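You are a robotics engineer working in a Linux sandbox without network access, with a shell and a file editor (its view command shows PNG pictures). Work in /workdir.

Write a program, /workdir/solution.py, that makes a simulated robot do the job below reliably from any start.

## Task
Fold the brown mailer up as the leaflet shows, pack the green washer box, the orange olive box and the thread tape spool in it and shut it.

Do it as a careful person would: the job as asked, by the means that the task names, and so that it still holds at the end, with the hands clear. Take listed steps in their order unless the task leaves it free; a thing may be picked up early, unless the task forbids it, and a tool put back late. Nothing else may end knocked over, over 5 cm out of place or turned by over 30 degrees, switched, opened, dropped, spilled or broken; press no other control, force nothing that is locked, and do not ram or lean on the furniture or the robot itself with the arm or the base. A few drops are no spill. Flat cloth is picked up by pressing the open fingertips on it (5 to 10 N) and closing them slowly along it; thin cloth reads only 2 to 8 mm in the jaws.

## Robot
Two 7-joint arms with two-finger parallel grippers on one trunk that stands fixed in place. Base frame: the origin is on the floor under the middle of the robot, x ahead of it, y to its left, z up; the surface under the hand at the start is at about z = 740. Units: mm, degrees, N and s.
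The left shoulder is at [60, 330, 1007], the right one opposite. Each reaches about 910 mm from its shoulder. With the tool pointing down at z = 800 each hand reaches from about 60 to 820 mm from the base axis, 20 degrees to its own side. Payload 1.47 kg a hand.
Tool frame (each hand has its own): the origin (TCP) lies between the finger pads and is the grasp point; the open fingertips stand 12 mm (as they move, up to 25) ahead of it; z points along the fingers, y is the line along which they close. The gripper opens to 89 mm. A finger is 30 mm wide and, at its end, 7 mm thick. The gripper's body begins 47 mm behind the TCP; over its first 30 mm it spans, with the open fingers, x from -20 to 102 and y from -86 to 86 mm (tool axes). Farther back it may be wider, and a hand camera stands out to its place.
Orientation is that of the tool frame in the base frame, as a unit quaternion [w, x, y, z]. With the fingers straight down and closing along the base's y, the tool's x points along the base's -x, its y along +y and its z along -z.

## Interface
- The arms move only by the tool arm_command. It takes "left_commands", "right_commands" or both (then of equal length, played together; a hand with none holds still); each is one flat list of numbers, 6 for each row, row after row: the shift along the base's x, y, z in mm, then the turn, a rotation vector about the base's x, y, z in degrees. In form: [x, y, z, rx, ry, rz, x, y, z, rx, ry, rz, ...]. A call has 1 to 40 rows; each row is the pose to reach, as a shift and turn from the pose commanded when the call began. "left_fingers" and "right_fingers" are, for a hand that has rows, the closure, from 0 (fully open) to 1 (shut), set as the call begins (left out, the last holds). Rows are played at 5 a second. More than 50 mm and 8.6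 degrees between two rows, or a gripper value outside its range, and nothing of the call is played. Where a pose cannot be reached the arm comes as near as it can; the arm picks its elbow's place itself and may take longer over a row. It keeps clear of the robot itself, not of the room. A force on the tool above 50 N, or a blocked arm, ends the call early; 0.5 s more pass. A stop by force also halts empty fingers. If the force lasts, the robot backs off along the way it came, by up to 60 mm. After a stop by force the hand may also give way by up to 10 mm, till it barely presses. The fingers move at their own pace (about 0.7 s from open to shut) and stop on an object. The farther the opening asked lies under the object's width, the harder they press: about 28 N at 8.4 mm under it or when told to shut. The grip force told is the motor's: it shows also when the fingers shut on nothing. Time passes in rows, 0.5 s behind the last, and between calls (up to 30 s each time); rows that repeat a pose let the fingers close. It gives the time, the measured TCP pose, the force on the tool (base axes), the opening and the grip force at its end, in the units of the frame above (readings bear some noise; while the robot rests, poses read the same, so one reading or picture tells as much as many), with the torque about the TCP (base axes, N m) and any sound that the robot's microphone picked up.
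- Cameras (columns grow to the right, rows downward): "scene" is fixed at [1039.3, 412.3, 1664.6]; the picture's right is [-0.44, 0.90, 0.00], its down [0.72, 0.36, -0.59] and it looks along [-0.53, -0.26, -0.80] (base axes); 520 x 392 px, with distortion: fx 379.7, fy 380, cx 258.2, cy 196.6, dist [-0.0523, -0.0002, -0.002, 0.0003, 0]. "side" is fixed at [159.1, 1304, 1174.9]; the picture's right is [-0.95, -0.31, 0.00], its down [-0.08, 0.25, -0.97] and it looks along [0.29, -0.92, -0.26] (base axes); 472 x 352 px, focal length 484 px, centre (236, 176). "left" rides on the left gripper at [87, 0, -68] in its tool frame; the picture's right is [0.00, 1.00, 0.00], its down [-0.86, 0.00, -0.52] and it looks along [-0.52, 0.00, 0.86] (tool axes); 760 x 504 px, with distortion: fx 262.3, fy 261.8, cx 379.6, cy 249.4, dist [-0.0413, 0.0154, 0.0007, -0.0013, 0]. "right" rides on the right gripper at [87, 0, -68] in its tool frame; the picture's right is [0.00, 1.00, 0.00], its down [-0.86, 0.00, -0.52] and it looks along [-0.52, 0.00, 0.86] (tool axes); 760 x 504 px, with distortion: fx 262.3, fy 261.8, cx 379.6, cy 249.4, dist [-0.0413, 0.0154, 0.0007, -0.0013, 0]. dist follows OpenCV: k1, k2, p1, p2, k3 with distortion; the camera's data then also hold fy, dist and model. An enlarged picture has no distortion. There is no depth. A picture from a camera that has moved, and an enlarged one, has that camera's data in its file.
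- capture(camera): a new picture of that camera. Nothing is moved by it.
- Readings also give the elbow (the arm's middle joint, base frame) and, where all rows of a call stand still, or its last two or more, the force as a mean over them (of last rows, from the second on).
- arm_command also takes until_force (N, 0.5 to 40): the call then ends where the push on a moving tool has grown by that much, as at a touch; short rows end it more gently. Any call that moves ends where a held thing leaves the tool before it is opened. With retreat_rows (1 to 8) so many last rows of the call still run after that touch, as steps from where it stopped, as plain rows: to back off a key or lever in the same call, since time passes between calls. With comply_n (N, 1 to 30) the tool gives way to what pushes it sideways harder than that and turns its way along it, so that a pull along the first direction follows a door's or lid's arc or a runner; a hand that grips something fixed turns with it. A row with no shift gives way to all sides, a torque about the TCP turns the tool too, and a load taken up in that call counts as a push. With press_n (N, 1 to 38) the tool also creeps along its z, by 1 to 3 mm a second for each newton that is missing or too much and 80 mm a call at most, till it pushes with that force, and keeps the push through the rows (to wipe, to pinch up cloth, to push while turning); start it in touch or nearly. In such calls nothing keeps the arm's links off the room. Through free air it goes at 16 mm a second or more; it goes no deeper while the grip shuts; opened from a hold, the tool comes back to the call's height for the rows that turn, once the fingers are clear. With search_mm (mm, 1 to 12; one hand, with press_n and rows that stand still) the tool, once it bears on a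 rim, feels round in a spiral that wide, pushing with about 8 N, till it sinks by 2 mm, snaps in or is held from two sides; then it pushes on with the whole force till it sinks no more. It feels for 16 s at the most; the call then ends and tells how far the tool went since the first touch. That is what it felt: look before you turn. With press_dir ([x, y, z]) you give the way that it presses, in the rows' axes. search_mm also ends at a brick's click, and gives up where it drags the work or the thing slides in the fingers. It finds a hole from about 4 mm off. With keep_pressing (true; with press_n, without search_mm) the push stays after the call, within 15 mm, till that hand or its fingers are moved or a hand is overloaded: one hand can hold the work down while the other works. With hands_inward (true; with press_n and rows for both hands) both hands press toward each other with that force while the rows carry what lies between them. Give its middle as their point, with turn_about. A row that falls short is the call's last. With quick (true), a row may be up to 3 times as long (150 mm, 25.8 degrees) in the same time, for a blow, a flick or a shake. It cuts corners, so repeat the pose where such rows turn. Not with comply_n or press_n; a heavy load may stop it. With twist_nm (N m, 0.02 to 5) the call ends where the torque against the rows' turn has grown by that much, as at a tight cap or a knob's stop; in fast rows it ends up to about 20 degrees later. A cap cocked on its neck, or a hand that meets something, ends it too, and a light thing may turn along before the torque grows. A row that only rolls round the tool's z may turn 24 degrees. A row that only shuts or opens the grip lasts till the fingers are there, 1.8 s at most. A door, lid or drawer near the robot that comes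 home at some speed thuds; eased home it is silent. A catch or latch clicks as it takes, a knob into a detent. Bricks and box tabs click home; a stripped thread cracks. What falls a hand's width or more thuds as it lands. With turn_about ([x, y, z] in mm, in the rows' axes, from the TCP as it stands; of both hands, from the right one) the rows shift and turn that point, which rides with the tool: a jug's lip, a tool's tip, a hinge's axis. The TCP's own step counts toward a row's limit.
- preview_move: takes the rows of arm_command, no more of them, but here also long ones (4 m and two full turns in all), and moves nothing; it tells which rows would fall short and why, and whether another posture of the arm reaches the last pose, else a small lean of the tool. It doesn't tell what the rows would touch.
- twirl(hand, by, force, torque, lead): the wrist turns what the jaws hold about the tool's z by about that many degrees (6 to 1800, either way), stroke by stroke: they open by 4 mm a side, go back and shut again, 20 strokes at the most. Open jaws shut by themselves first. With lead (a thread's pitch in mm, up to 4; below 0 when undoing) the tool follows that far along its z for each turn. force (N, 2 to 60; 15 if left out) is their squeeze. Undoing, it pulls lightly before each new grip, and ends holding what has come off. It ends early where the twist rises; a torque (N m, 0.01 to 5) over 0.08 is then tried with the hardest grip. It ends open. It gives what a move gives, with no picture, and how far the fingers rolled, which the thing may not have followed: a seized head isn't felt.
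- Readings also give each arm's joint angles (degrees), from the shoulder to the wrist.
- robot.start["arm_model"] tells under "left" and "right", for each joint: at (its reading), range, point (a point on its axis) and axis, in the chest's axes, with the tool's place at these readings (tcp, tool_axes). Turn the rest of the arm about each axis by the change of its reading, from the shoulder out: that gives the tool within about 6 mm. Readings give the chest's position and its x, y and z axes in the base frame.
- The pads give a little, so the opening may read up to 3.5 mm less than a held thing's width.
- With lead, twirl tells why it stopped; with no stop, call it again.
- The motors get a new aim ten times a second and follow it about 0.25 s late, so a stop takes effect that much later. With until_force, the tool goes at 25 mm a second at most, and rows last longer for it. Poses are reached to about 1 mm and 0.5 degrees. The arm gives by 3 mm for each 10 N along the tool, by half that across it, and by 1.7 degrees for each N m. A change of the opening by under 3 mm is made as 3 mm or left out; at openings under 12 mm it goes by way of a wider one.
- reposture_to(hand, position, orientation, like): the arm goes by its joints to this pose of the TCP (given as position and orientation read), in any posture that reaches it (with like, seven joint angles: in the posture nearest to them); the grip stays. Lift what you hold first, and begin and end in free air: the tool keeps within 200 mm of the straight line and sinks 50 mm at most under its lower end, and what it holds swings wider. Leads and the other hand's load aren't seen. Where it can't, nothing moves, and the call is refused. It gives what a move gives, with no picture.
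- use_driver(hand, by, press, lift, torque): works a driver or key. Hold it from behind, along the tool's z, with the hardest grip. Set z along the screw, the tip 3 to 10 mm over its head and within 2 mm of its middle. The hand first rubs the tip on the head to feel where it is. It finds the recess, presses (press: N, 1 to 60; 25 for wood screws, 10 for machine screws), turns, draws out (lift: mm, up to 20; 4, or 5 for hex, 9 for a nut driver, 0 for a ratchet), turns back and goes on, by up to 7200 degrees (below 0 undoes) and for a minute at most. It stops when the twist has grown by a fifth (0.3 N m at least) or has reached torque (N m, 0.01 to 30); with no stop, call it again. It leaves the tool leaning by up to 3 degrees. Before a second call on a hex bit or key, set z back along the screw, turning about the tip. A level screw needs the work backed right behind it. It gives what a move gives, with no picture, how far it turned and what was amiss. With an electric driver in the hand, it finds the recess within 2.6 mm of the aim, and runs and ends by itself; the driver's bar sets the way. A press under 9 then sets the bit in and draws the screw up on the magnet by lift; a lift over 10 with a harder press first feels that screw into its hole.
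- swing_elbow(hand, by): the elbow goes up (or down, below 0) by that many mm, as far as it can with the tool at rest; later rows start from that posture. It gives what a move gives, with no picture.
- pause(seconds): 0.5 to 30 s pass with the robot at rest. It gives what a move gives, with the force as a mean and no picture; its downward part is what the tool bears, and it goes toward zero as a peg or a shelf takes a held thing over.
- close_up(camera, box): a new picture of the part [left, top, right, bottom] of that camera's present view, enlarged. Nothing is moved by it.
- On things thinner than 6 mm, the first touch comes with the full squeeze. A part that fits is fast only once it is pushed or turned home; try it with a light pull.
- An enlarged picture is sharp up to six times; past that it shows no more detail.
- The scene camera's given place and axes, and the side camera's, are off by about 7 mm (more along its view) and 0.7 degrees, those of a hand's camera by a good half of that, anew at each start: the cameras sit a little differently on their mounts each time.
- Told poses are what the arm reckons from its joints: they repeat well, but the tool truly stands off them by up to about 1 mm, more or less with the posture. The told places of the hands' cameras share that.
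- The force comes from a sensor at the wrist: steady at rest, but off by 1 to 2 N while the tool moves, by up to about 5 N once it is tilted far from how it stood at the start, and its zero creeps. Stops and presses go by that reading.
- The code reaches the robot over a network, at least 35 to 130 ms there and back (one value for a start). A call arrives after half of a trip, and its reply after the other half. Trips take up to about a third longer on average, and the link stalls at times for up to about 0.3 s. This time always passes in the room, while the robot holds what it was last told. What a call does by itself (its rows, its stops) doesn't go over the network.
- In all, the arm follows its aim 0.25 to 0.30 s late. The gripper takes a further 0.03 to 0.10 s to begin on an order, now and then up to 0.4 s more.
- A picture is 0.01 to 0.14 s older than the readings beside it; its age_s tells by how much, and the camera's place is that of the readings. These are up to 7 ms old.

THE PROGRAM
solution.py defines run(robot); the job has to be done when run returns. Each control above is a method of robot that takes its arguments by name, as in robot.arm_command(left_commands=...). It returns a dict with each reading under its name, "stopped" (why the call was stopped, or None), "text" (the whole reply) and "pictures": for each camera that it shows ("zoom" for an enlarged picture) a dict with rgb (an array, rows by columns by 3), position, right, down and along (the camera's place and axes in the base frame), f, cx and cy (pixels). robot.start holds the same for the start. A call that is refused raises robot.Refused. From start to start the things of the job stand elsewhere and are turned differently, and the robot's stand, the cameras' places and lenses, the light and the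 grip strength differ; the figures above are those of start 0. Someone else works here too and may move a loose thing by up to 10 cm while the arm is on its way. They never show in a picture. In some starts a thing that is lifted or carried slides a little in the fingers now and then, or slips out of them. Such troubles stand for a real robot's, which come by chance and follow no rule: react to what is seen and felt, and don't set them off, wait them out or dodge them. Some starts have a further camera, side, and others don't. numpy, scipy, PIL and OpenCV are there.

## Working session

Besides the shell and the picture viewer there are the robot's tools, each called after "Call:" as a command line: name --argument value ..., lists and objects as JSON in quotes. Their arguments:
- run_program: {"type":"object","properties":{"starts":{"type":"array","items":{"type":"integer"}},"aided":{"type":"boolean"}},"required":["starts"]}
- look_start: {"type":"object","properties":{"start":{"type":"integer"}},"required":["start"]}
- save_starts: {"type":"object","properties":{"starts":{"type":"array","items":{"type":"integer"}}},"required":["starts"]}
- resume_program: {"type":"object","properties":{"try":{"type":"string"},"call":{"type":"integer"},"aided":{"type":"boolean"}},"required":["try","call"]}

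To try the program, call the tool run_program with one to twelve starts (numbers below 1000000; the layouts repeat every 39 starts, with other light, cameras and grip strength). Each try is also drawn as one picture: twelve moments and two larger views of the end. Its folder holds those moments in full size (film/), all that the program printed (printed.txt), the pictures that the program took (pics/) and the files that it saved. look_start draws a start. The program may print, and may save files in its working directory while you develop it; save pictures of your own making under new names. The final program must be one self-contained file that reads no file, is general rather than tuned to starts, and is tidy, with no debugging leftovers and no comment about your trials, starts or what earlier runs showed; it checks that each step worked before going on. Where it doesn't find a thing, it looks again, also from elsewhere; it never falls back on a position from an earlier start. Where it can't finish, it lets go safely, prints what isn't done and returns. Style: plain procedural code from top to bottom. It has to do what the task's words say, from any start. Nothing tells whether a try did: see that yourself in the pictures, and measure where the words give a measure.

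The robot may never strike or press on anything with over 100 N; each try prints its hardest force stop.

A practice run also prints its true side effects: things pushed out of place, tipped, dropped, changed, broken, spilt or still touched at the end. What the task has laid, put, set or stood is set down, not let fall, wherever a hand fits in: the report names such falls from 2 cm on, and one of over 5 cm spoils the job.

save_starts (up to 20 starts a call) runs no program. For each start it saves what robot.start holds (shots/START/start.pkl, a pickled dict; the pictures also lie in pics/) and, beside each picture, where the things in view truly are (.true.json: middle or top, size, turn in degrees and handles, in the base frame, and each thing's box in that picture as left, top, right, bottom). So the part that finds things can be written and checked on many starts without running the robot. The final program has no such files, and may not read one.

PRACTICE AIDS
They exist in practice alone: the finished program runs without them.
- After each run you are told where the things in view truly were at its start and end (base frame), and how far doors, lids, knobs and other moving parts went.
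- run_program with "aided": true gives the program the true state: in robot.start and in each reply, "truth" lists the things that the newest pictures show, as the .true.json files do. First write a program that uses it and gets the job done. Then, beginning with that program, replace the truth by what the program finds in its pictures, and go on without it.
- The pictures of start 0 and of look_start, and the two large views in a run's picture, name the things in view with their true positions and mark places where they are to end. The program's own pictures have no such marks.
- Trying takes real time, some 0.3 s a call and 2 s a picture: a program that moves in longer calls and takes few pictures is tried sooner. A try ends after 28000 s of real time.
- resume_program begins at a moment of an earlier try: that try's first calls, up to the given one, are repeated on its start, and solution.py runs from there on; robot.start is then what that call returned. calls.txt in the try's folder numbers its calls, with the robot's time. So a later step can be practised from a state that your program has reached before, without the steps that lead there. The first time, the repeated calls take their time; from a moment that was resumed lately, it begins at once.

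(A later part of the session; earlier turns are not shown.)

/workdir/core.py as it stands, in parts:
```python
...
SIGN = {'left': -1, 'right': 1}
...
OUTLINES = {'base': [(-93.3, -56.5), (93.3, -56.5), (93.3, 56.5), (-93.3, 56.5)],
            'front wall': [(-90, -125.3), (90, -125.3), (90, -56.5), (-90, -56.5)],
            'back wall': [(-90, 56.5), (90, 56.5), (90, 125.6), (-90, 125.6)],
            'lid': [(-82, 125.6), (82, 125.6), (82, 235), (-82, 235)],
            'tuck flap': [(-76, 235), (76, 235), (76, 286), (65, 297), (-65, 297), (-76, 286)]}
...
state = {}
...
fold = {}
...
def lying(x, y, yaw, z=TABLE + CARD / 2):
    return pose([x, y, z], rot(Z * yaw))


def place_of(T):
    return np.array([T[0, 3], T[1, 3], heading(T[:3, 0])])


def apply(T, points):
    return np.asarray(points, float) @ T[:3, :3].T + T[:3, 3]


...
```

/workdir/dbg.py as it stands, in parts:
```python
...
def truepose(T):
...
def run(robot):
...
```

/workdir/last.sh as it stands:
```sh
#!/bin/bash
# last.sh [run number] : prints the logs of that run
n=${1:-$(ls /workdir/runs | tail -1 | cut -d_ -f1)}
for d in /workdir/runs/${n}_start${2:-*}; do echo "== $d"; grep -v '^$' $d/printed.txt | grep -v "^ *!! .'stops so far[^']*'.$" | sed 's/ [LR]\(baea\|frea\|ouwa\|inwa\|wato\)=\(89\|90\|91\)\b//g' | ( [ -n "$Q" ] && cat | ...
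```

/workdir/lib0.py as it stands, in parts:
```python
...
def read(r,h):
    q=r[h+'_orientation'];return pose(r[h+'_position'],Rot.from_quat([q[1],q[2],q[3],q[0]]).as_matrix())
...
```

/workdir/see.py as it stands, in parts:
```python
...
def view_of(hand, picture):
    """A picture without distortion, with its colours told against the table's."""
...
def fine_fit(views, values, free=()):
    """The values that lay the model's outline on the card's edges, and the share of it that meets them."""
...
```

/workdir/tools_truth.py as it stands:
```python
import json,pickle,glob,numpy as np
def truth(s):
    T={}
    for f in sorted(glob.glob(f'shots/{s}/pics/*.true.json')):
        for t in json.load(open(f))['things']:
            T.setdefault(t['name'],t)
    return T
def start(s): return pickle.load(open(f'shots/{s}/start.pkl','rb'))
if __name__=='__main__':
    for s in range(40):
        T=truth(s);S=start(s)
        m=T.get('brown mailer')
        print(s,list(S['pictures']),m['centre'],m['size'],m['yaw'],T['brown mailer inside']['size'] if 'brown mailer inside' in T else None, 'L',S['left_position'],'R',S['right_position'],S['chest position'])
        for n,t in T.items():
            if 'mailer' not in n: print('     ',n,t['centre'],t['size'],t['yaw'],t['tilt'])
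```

```bash
cd /workdir && cat fake.py reach.py; G='green|orange|nudged|set down|tray' ./last.sh 038 7 | head -12
```

```text
# kinematic stand-in: python3 fake.py START [-c]   (world follows the program's belief)
import sys,os,inspect,time
from tools_truth import truth,start
exec(compile(open('solution.py').read(),'solution.py','exec'))
src=open('geo.py').read();exec(src[src.index('def boxpts'):]);OUT=OUTLINES
class Fake:
    class Refused(Exception): pass
    def __init__(s,n,coll):
        s.start=start(n);s.T=truth(n);s.r={k:v for k,v in s.start.items() if k!='pictures'};s.t=0;s.coll=coll;s.calls=0;s.pics=0
        s.q={h:np.array(s.r[h+'_joint angles']) for h in HANDS};s.P={};s.w={h:88.8 for h in HANDS};s.said={}
        for h in HANDS:
            w,x,y,z=s.r[h+'_orientation'];s.P[h]=pose(s.r[h+'_position'],Rotation.from_quat([x,y,z,w]).as_matrix())
        s.edge={0:380,1:430,7:430,8:330,9:330,10:280,11:430,14:430,15:430,16:330,20:330,24:330,25:330,26:330,28:280,29:430,30:280,31:430,32:330,33:330,34:280,36:330,37:430,38:430}.get(n,380)+2
    def who(s): return [f.function for f in inspect.stack(0) if f.filename=='solution.py' and f.function not in('move','go','run','exp','<listcomp>','g')]
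    def say(s,key,text):
        k=('<'.join(s.who()[:3]),key)
        if k not in s.said: print('  ##',k[0],text)
        s.said[k]=1
    def reply(s,stopped=None):
        s.calls+=1
        for h in HANDS:
            x,y,z,w=Rotation.from_matrix(s.P[h][:3,:3]).as_quat()
            s.r.update({h+'_position':s.P[h][:3,3].tolist(),h+'_orientation':[w,x,y,z],h+'_opening':s.w[h],h+'_joint angles':s.q[h]})
        s.r.update(time=round(s.t,1),stopped=stopped,text='',heard='click, click');return dict(s.r)
    def hit(s,h,T,limit,tag):
        if s.coll and 'mailer' in state and (not ONLY or set(s.who())&set(ONLY)):
            o=OTHER[h];c=clear(T,round(s.w[h]/4)*4,limit=limit,other=(s.P[o],round(s.w[o]/4)*4) if np.linalg.norm(s.P[o][:3,3]-T[:3,3])<330 else None)
            for part in __import__('re').findall(r'\S+\|[^:]+:-?\d+',c):
                if tag=='swing' or not part.startswith('finger') or 'OTHER' in part: s.say((h,tag,part.split(':')[0]),f'{h} {tag} {part}')
    def arm_command(s,**k):
        n=0;P0=dict(s.P);who=s.who();stop=None
        for h in HANDS:
            if h+'_fingers' in k:
                assert h+'_commands' in k
                s.w[h]=(1-k[h+'_fingers'])*88.8
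                if s.w[h]<1:
                    s.w[h]=0 if set(who[:3])&{'slide_blank','fold_ears','open_lid_wide','nudge'} else 9.3 if set(who)&{'roll_side','hold_wall'} else 3
                    if 'pick_up' in who: s.w[h]=[f.frame.f_locals['across'] for f in inspect.stack(0) if f.function=='pick_up'][0]-1
        rows={h:np.reshape(k[h+'_commands'],(-1,6)) for h in HANDS if h+'_commands' in k};n=len(list(rows.values())[0]);assert n<=40 and all(len(r)==n for r in rows.values())
        if 'until_force' in k and who[0] in('bear_down',): n=min(n,5);stop='touch'
        for i in range(n):
            for h,r in rows.items():
                T=pose(P0[h][:3,3]+r[i,:3],rot(r[i,3:])@P0[h][:3,:3])
                assert np.linalg.norm(T[:3,3]-s.P[h][:3,3])<=50 and np.linalg.norm(rotvec(T[:3,:3]@s.P[h][:3,:3].T))<=8.6
                if np.abs(T-s.P[h]).max()>1e-3:
                    q,m=joints_for(h,T,0,[s.q[h]])
                    if m<8 or np.abs(q-s.q[h]).max()>30 or q[3]<35: s.say((h,'ik'),f'{h} IK margin {m:.0f} q {np.round(q).astype(int)} jump {np.abs(q-s.q[h]).max():.0f}')
                    s.q[h]=q;s.P[h]=T;s.hit(h,T,3,'row');REC.append((who,h,np.linalg.inv(state['mailer'])@T,False))
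        if who[0]=='set_down' and 'put_in' in who and 'until_force' in k:
            nm=[f.frame.f_locals['name'] for f in inspect.stack(0) if f.function=='put_in'][0];things[nm]=place_of(state['mailer']@lying(PLACES[nm][2],PLACES[nm][1],0))
        for h in HANDS: s.r[h+'_wrist_force']=[0,0,22. if who[0]=='bear_down' and k.get(h+'_commands',[0]*3)[2]<0 and not stop else 0]
        s.t+=n*.2+.6;return s.reply(stop)
    def reposture_to(s,hand,position,orientation,like):
        w,x,y,z=orientation;T=pose(position,Rotation.from_quat([x,y,z,w]).as_matrix());q,m=joints_for(hand,T,0,[like])
        if m<8 or q[3]<35: s.say((hand,'ik'),f'{hand} swing IK margin {m:.0f} q {np.round(q).astype(int)}')
        if np.abs(q-s.q[hand]).max()>170: s.say((hand,'big'),f'{hand} big swing {np.round(s.q[hand]).astype(int)} -> {np.round(q).astype(int)}')
        for t in np.linspace(0,1,14): s.hit(hand,fk(hand,s.q[hand]+(q-s.q[hand])*t),18,'swing')
        REC.append((s.who(),hand,np.linalg.inv(state.get('mailer',np.eye(4)))@T,True))
        s.t+=1+np.abs(q-s.q[hand]).max()/35;s.q[hand]=q;s.P[hand]=T;return s.reply()
    def pause(s,seconds): s.t+=seconds;return s.reply()
    def close_up(s,camera,box): return {'pictures':{'zoom':{'rgb':np.zeros((30,40,3),np.uint8)}}}
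    def capture(s,camera):
        s.pics+=1
        if camera not in HANDS: return {'pictures':{camera:s.start['pictures'][camera]}}
        C=s.P[camera]@pose([87,0,-68],np.column_stack([[0,1,0],unit([-.857,0,-.516]),unit([-.516,0,.857])]))
        p=dict(position=C[:3,3],right=C[:3,0],down=C[:3,1],along=C[:3,2],f=262.3,cx=379.6,cy=249.4)
        v={'hand':camera,'pose':C,'focal':262.3,'centre':[379.6,249.4]};im=np.full((504,760,3),(150,138,128),np.uint8)
        def fill(P,col):
            P=np.array(P,float)
            if ((P-C[:3,3])@C[:3,2]).min()>10: cv2.fillConvexPoly(im,cv2.convexHull(np.int32(project(v,P,np.zeros(6))*16)),col,cv2.LINE_AA,4)
        for x in range(s.edge,1000,100):
            for y in range(-600,700,100): fill([(x+a,y+b,740) for a in(0,101) for b in(0,101)],(170,170,170))
        m=s.T['brown mailer'];pl=place_of(state['mailer']) if 'mailer' in state else [*m['centre'][:2],m['yaw']]
        for b in slabs(panels_at(pl,())): fill(b,(170,142,107))
        for n,col in zip(THINGS,((40,120,60),(200,90,40),(40,50,110))):
            t=things.get(n);t=[*s.T[n]['centre'][:2],s.T[n]['yaw']] if t is None else t;l,w=THINGS[n]
            sh=[(26*cos(a),26*sin(a)) for a in range(0,360,15)] if l==w else [(a*l/2,b*w/2) for a in(-1,1) for b in(-1,1)]
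            fill(apply(lying(*t,740),[(x,y,z) for x,y in sh for z in(0,16)]),col)
            if l==w: fill(apply(lying(*t,740),[(x,y,16) for x,y in sh]),(230,230,230));fill(apply(lying(*t,740),[(x*.45,y*.45,16) for x,y in sh]),(60,70,120))
        cast=state['casts'].get(camera,np.zeros(3));g=np.exp([cast[0]/2-cast[1]/3,cast[1]/6,-cast[0]/2-cast[1]/3])
        p['rgb']=np.uint8(np.clip(im*g,0,255));return {'pictures':{camera:p}}
REC=[]
ONLY=[a[2:] for a in sys.argv if a.startswith('--')]
os.makedirs('/tmp/fk',exist_ok=True)
for n in [int(a) for a in sys.argv[1:] if a.isdigit()]:
    print('==== start',n);state.clear();things.clear();fold.clear();os.chdir('/workdir');F=Fake(n,'-c' in sys.argv);os.chdir('/tmp/fk')
    if '-q' in sys.argv: show=snap=lambda *a,**k:None
    _p=print;print=lambda *a,**k:None if a and isinstance(a[0],str) and a[0].startswith('\n\n\n') else _p(*a,**k)
    run(F);print=_p;print('time',round(F.t),'calls',F.calls,'pictures',F.pics)
    pickle.dump(REC,open('/workdir/rec.pkl','wb'))
import pickle,sys
exec(open('core.py').read())
R=pickle.load(open('rec.pkl','rb'))
G={}
cur={}
for who,h,T,sw in R:
    w=[x for x in who if x not in('swing_to','swing_both','part','fold_tray','close_mailer','set_jaws','grip_card')]
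    if not w or set(w)&{'survey','lay_blank','pick_up','carry','rise','look_for'}: continue
    G.setdefault((w[-1] if w[-1]!='pack' else 'pack/'+w[0],h),[]).append((T,sw))
def ev(h,L,M):
    q=None;mm=999;e=999;E=0
    for i,(T,sw) in enumerate(L):
        if not sw and i%3 and i!=len(L)-1: continue
        q,m=joints_for(h,M@T,0,None if sw or q is None else [q])
        if m<-3: q,m=joints_for(h,M@T)
        mm=min(mm,m);e=min(e,q[3]);E=max(E,q[3])
    return mm,e,E
P=eval(sys.argv[1]);only=sys.argv[2:]
print(' '*28,*[f'{str(p):>15}' for p in P])
for (n,h),L in G.items():
    if only and not any(o in n for o in only): continue
    print(f'{n:22} {h:5}',*['%5.0f %4.0f %4.0f'%ev(h,L,lying(*p)) for p in P])
== /workdir/runs/038_start7
@ green washer box t=22.9 | g [810 294 96] s0.69 ERR [1. 1.] 1
set down t=36.1 | l tip [-300.7 -50.4 9.8] err [0. 0. 0.] 0.0d F [0.1 -0.1 0.1] op 62.1
@ green washer box t=39.3 | g [590 396 96] s0.69 ERR [0. 0.] 0
tray ANG ([490.0, -4.0, 741.0], -89.0, 0)
@ green washer box t=436.4 | g [591 397 96] s0.81 ERR [1. 1.] 0
set down t=456.8 | l tip [-10. 23.8 11.8] err [0. 0. 0.] 0.0d F [-0.3 -0.1 0.7] op 62.1
@ green washer box t=462.3 | g [517 7 90] s0.83 ERR [1. 1.] -1
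nudged t=469.7 | l tip [-4.1 24.2 9.3] err [0.4 0.2 0.7] 0.3d F [1. 0.5 3.] op 0.0
@ green washer box t=472.6 | g [517 39 90] s0.80 ERR [0. 1.] 0
green ANG bawa=89 frwa=89 li=-13 ([491.0, 11.0, 741.0], -90.0, 0)
@ orange olive box t=483.6 | o [702 380 72] s0.76 ERR [0. 0.] 0
```

```bash
cd /workdir && for s in 0 1 7 15 16 20 28 33; do echo "== $s $(grep '^@ survey' runs/038_start$s/printed.txt | grep -o 'mounts.*]]')"; grep '^@ mailer' runs/038_start$s/printed.txt | grep -o 'ERR \[[^]]*\]' | sed 's/ERR //; s/  */ /g; s/\[ /[/' | tr '\n' ' '; echo; done; cat t3.py; G='orange|grasped|!!' ./last.sh 038 7 | sed -n 6,16p | cut -c1-150
```

```text
== 0 mounts [[-1.9, 1.8, -12.1, -0.0, 0.0, -0.1], [-6.2, -2.4, 1.3, 0.2, 0.3, -0.6]]
[0.8 0.1 0.1] [0.9 -0.2 0.3] [1. 0.1 0.3] [1.2 -0.6 0.4] [0.1 2.8 0.3] [0.3 3.1 0.3] [0.7 3.2 0.4] [2.3 -1.6 0.2] [2.2 -1.4 0. ] 
== 1 mounts [[2.8, 2.6, -7.7, 0.6, 0.1, 0.3], [1.5, 0.8, -1.0, -0.7, -0.4, 0.1]]
[-0.3 -0.7 0.2] [0.9 -0.4 -0.2] [0.4 0. -0. ] [0.1 -0.5 0. ] [0.1 -0.2 -0.1] [1. -1.8 -0.1] [1.4 2.4 -0.3] [1.8 2. -0.2] [2.1 2.1 -0.4] [-0.1 -3.2 -0.3] [-0.1 -2.9 -0.6] [-1. -2.2 -0.1] [-0.8 -2.3 -0.2] [-0.6 -1.9 -0.1] [1.4 1.3 -0. ] [1.3 1.1 -0.1] [2.1 0.3 -0.2] [-1.1 -2.1 -0.5] [-1.1 -1.5 -0.5] 
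== 7 mounts [[1.7, -0.6, -0.8, -0.1, 0.2, -0.1], [-1.3, -1.9, 2.6, -0.0, 0.2, -0.5]]
[0.4 0.3 0.3] [0.9 0.1 0.4] [0.5 -0.1 0.1] [-0.4 2.6 0.1] [-0.6 3. -0. ] [-0.2 3.2 0.3] [-0. 2.8 0.5] [1.9 -1.3 0.5] [2.2 -1.3 0.4] [0.9 -0.7 0.1] [1.6 -0.9 0. ] [1.6 -0.5 0.4] 
== 15 mounts [[1.1, -2.2, -5.4, -0.2, 0.0, -0.1], [2.0, 1.0, 4.8, -0.3, 0.1, 0.1]]
[1.4 -0.2 -0. ] [1.1 -0.6 0.1] [1.5 0.3 -0.3] [1.8 -0.4 -0.2] [0.5 1. -0.1] [0.9 2.9 -0.2] [1.7 2.7 -0.1] [2.2 2.9 -0.1] [0.4 -2.3 -0.3] [0.8 -1.7 -0.5] 
== 16 mounts [[-1.0, -1.6, -2.3, 0.1, -0.1, -0.1], [-0.7, -0.2, 0.8, -0.1, 0.6, -0.3]]
[-0.1 0.5 0.4] [-0.1 0.2 0.4] [-0.9 0.7 0.4] [0.3 2. -0. ] [-0. 2. 0.3] [0.5 1.9 0.4] [1.6 -0.9 0.3] [1.4 -1. -0.1] [1. 0. 0.3] [1.3 0. 0.2] [1.2 -0.1 0.2] [0.3 0.8 0.5] [0.3 0.8 0.5] [0.2 0.9 0.6] [1.3 0. 0.5] [0.7 0.1 0.5] 
== 20 mounts [[-1.1, 3.4, 7.1, 0.3, 0.1, 0.0], [-0.5, -1.0, 9.7, 0.0, 0.2, -0.2]]
[-1.3 1.2 0.2] [-1. 0.9 0.1] [-1.3 0.8 0.2] [-1.3 0.9 -0.1] [-0.4 1.2 0. ] [-1.7 1.6 0.1] [-1.7 1.9 -0. ] [-1.9 1.8 0. ] [-0.7 0.5 -0.4] [-0.4 1. 0. ] 
== 28 mounts [[-2.7, 3.1, -2.3, 0.2, 0.0, -0.1], [-0.8, 1.0, -7.9, 0.0, -0.2, -0.2]]
[-0.9 0.5 0.2] [-0.6 0. 0.1] [-0.6 0.6 0.1] [-0.7 0.2 0.2] [0.3 -4.9 0.7] [-0.8 1.7 0. ] [-1. 1.9 0.2] [-0.9 2.3 0.3] [1.3 -0.7 -0.4] [1.5 -0.6 0.1] 
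== 33 mounts [[-1.0, 0.3, 5.7, 0.2, 0.3, -0.3], [2.1, 4.4, 5.2, 0.2, 0.0, -0.3]]
[-0.1 0.7 0.6] [-0.2 0.5 0.5] [-0. 0.6 0.2] [-0.1 0.3 0.1] [0.6 -0.4 0.1] [0.5 1.9 0.2] [-0.1 2.4 0.1] [0.4 2.2 0.1] [1.6 0.7 0.1] [1.4 0.8 0.2] 
import sys,time,types,glob
exec(open('core.py').read());exec(open('see.py').read())
from tools_truth import *
np.set_printoptions(suppress=True,linewidth=200,precision=0)
def w180(a,p=360): return (a+p/2)%p-p/2
EDGE={0:380,1:430,7:430,8:330,9:330,10:280,11:430,14:430,15:430,16:330,20:330,24:330,25:330,26:330,28:280,29:430,30:280,31:430,32:330,33:330,34:280,36:330,37:430,38:430}
def one(tag,v,T):
  for n in THINGS:
    if n not in T: 
        f=find_thing(n,[v])
        if f is not None: print('UNSEEN',tag,n[0],round(state['best'],2),f)
        continue
    t=T[n];uv=project(v,t['centre']);vis=25<uv[0]<735 and 20<uv[1]<400
    f=find_thing(n,[v]);tr=climb(lambda p:thing_score(n,v,p,740),[*t['centre'][:2],t['yaw']],[2,2,2],2)[0]
    if f is None: 
        if vis: print('MISS',tag,n[0],round(state['best'],2),round(tr,2),uv)
    else:
        e=np.linalg.norm(f[:2]-t['centre'][:2]);a=w180(f[2]-t['yaw'],180)*(n[0]!='t')
        print('ok' if e<27 and abs(a)<10 else 'BAD',tag,n[0],round(state['best'],2),round(tr,2),round(e),round(a),uv,f)
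for a in sys.argv[1:]:
  if a.isdigit():
    s=int(a);S=start(s);T=truth(s);begin(types.SimpleNamespace(start=S));state['edge']=EDGE.get(s,380)
    map_table([view_of(h,S['pictures'][h]) for h in HANDS])
    for h in HANDS: one(f'{s}{h[0]}',view_of(h,S['pictures'][h]),T)
  else:
    s=int(a.split('start')[1]);state['edge']=EDGE.get(s,380)
    shots=pickle.load(open(a+'/shots.pkl','rb'));state['mounts']=shots[-1][5];state['casts']=shots[-1][6]
    map_table([view_of(h,p) for x in shots[:4] for h,p in x[1].items()])
    for t,pics,tr,*_ in shots:
        for h,p in pics.items(): one(f'{a[5:]}@{t}{h[0]}',view_of(h,p),{x['name']:x for x in tr})
 !! ['heard: click, click']
 !! ['stopped in row 3 (left hand): the held thing left the tool; the commanded pose is now the measured one']
grasped t=441.6 | l tip [-400.1 107.3 8.2] err [0.1 0.3 -0.1] 0.2d F [-0.6 0.7 0.2] op 62.1
@ orange olive box t=483.6 | o [702 380 72] s0.76 ERR [0. 0.] 0
grasped t=489.1 | l tip [-381.7 215.8 5.4] err [0.1 -0.1 0.3] 0.2d F [-0.5 0.4 0.4] op 55.9
 !! ['heard: thud', 'stopped in row 7 (left hand): the held thing left the tool; the commanded pose is now the measured one']
@ orange olive box t=501.0 | o [638 350 36] s0.86 ERR [1. 0.] 0
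@ orange olive box t=506.1 | o [637 350 36] s0.76 ERR [0. 0.] 0
grasped t=511.2 | l tip [-353. 150.3 4.8] err [-0.2 -0.2 -0.3] 0.1d F [-0.5 0.6 -0.] op 55.9
@ orange olive box t=530.5 | o [469 25 88] s0.68 ERR [0. 1.] -3
@ orange olive box t=541.6 | o [470 89 90] s0.34 ERR [1. 27.] -1
```

```bash
cd /workdir && cp core.py see.py lay.py fold.py bak/ && cat > t5.py <<'E'
# offline: refit the mailer in the recorded side views; python3 t5.py EDGE run...
import sys,types,pickle
exec(open('core.py').read());exec(open('see.py').read());exec(open('dbg.py').read())
edge=float(sys.argv[1])
for s,sg in SIGN.items(): OUTLINES[f'{s} inner wall']=[(sg*x,y) for x,y in [(169.1,-54),(edge,-51),(edge,51),(169.1,54)]]
E={}
for a in sys.argv[2:]:
    shots=pickle.load(open(a+'/shots.pkl','rb'));state['mounts']=shots[-1][5];state['casts']=shots[-1][6]
    for t,pics,tr,fo,pl,*_ in shots:
        T={x['name']:x for x in tr or []}
        if pl is None or 'brown mailer' not in T or fo['front wall']<10: continue
        for h,p in pics.items():
            loc=apply(np.linalg.inv(lying(*pl)),p['position'])
            if abs(abs(loc[0])-295)>25 or loc[2]<250: continue
            fold.update(fo);tray=fo['left inner wall']>10
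            free=('lid',) if tray else ('back wall',) if fo['front wall']>80 else ('front wall','back wall','lid')
            v,m=fine_fit([view_of(h,p)],np.r_[pl,[fo[n] for n in free]],free)
            e=v[:3]-place_of(truepose(T));E.setdefault((h,tray),[]).append(e)
for k,e in E.items(): print(k,len(e),np.round(np.mean(e,0),1),np.round(np.std(e,0),1))
E
export OMP_NUM_THREADS=1; (python3 t5.py 235.5 runs/038_start* > o1 2>&1 &) ; python3 t5.py 237 runs/038_start* > o2 2>&1; sleep 5; cat o1 o2
```

```text
('left', False) 24 [0.1 2.4 0.1] [1.1 0.5 0.2]
('right', False) 16 [ 0.9 -0.9 -0. ] [1.  1.2 0.3]
('right', True) 13 [ 0.5 -0.9 -0. ] [1.1 0.9 0.4]
('left', True) 6 [0.9 0.9 0.2] [0.7 0.3 0.3]
('left', False) 24 [0.2 1.7 0.1] [1.1 0.5 0.2]
('right', False) 16 [ 1.  -0.1 -0.1] [1.  1.2 0.3]
('right', True) 13 [ 0.5 -0.9 -0. ] [1.1 0.9 0.4]
('left', True) 6 [0.9 0.9 0.2] [0.7 0.3 0.3]
```

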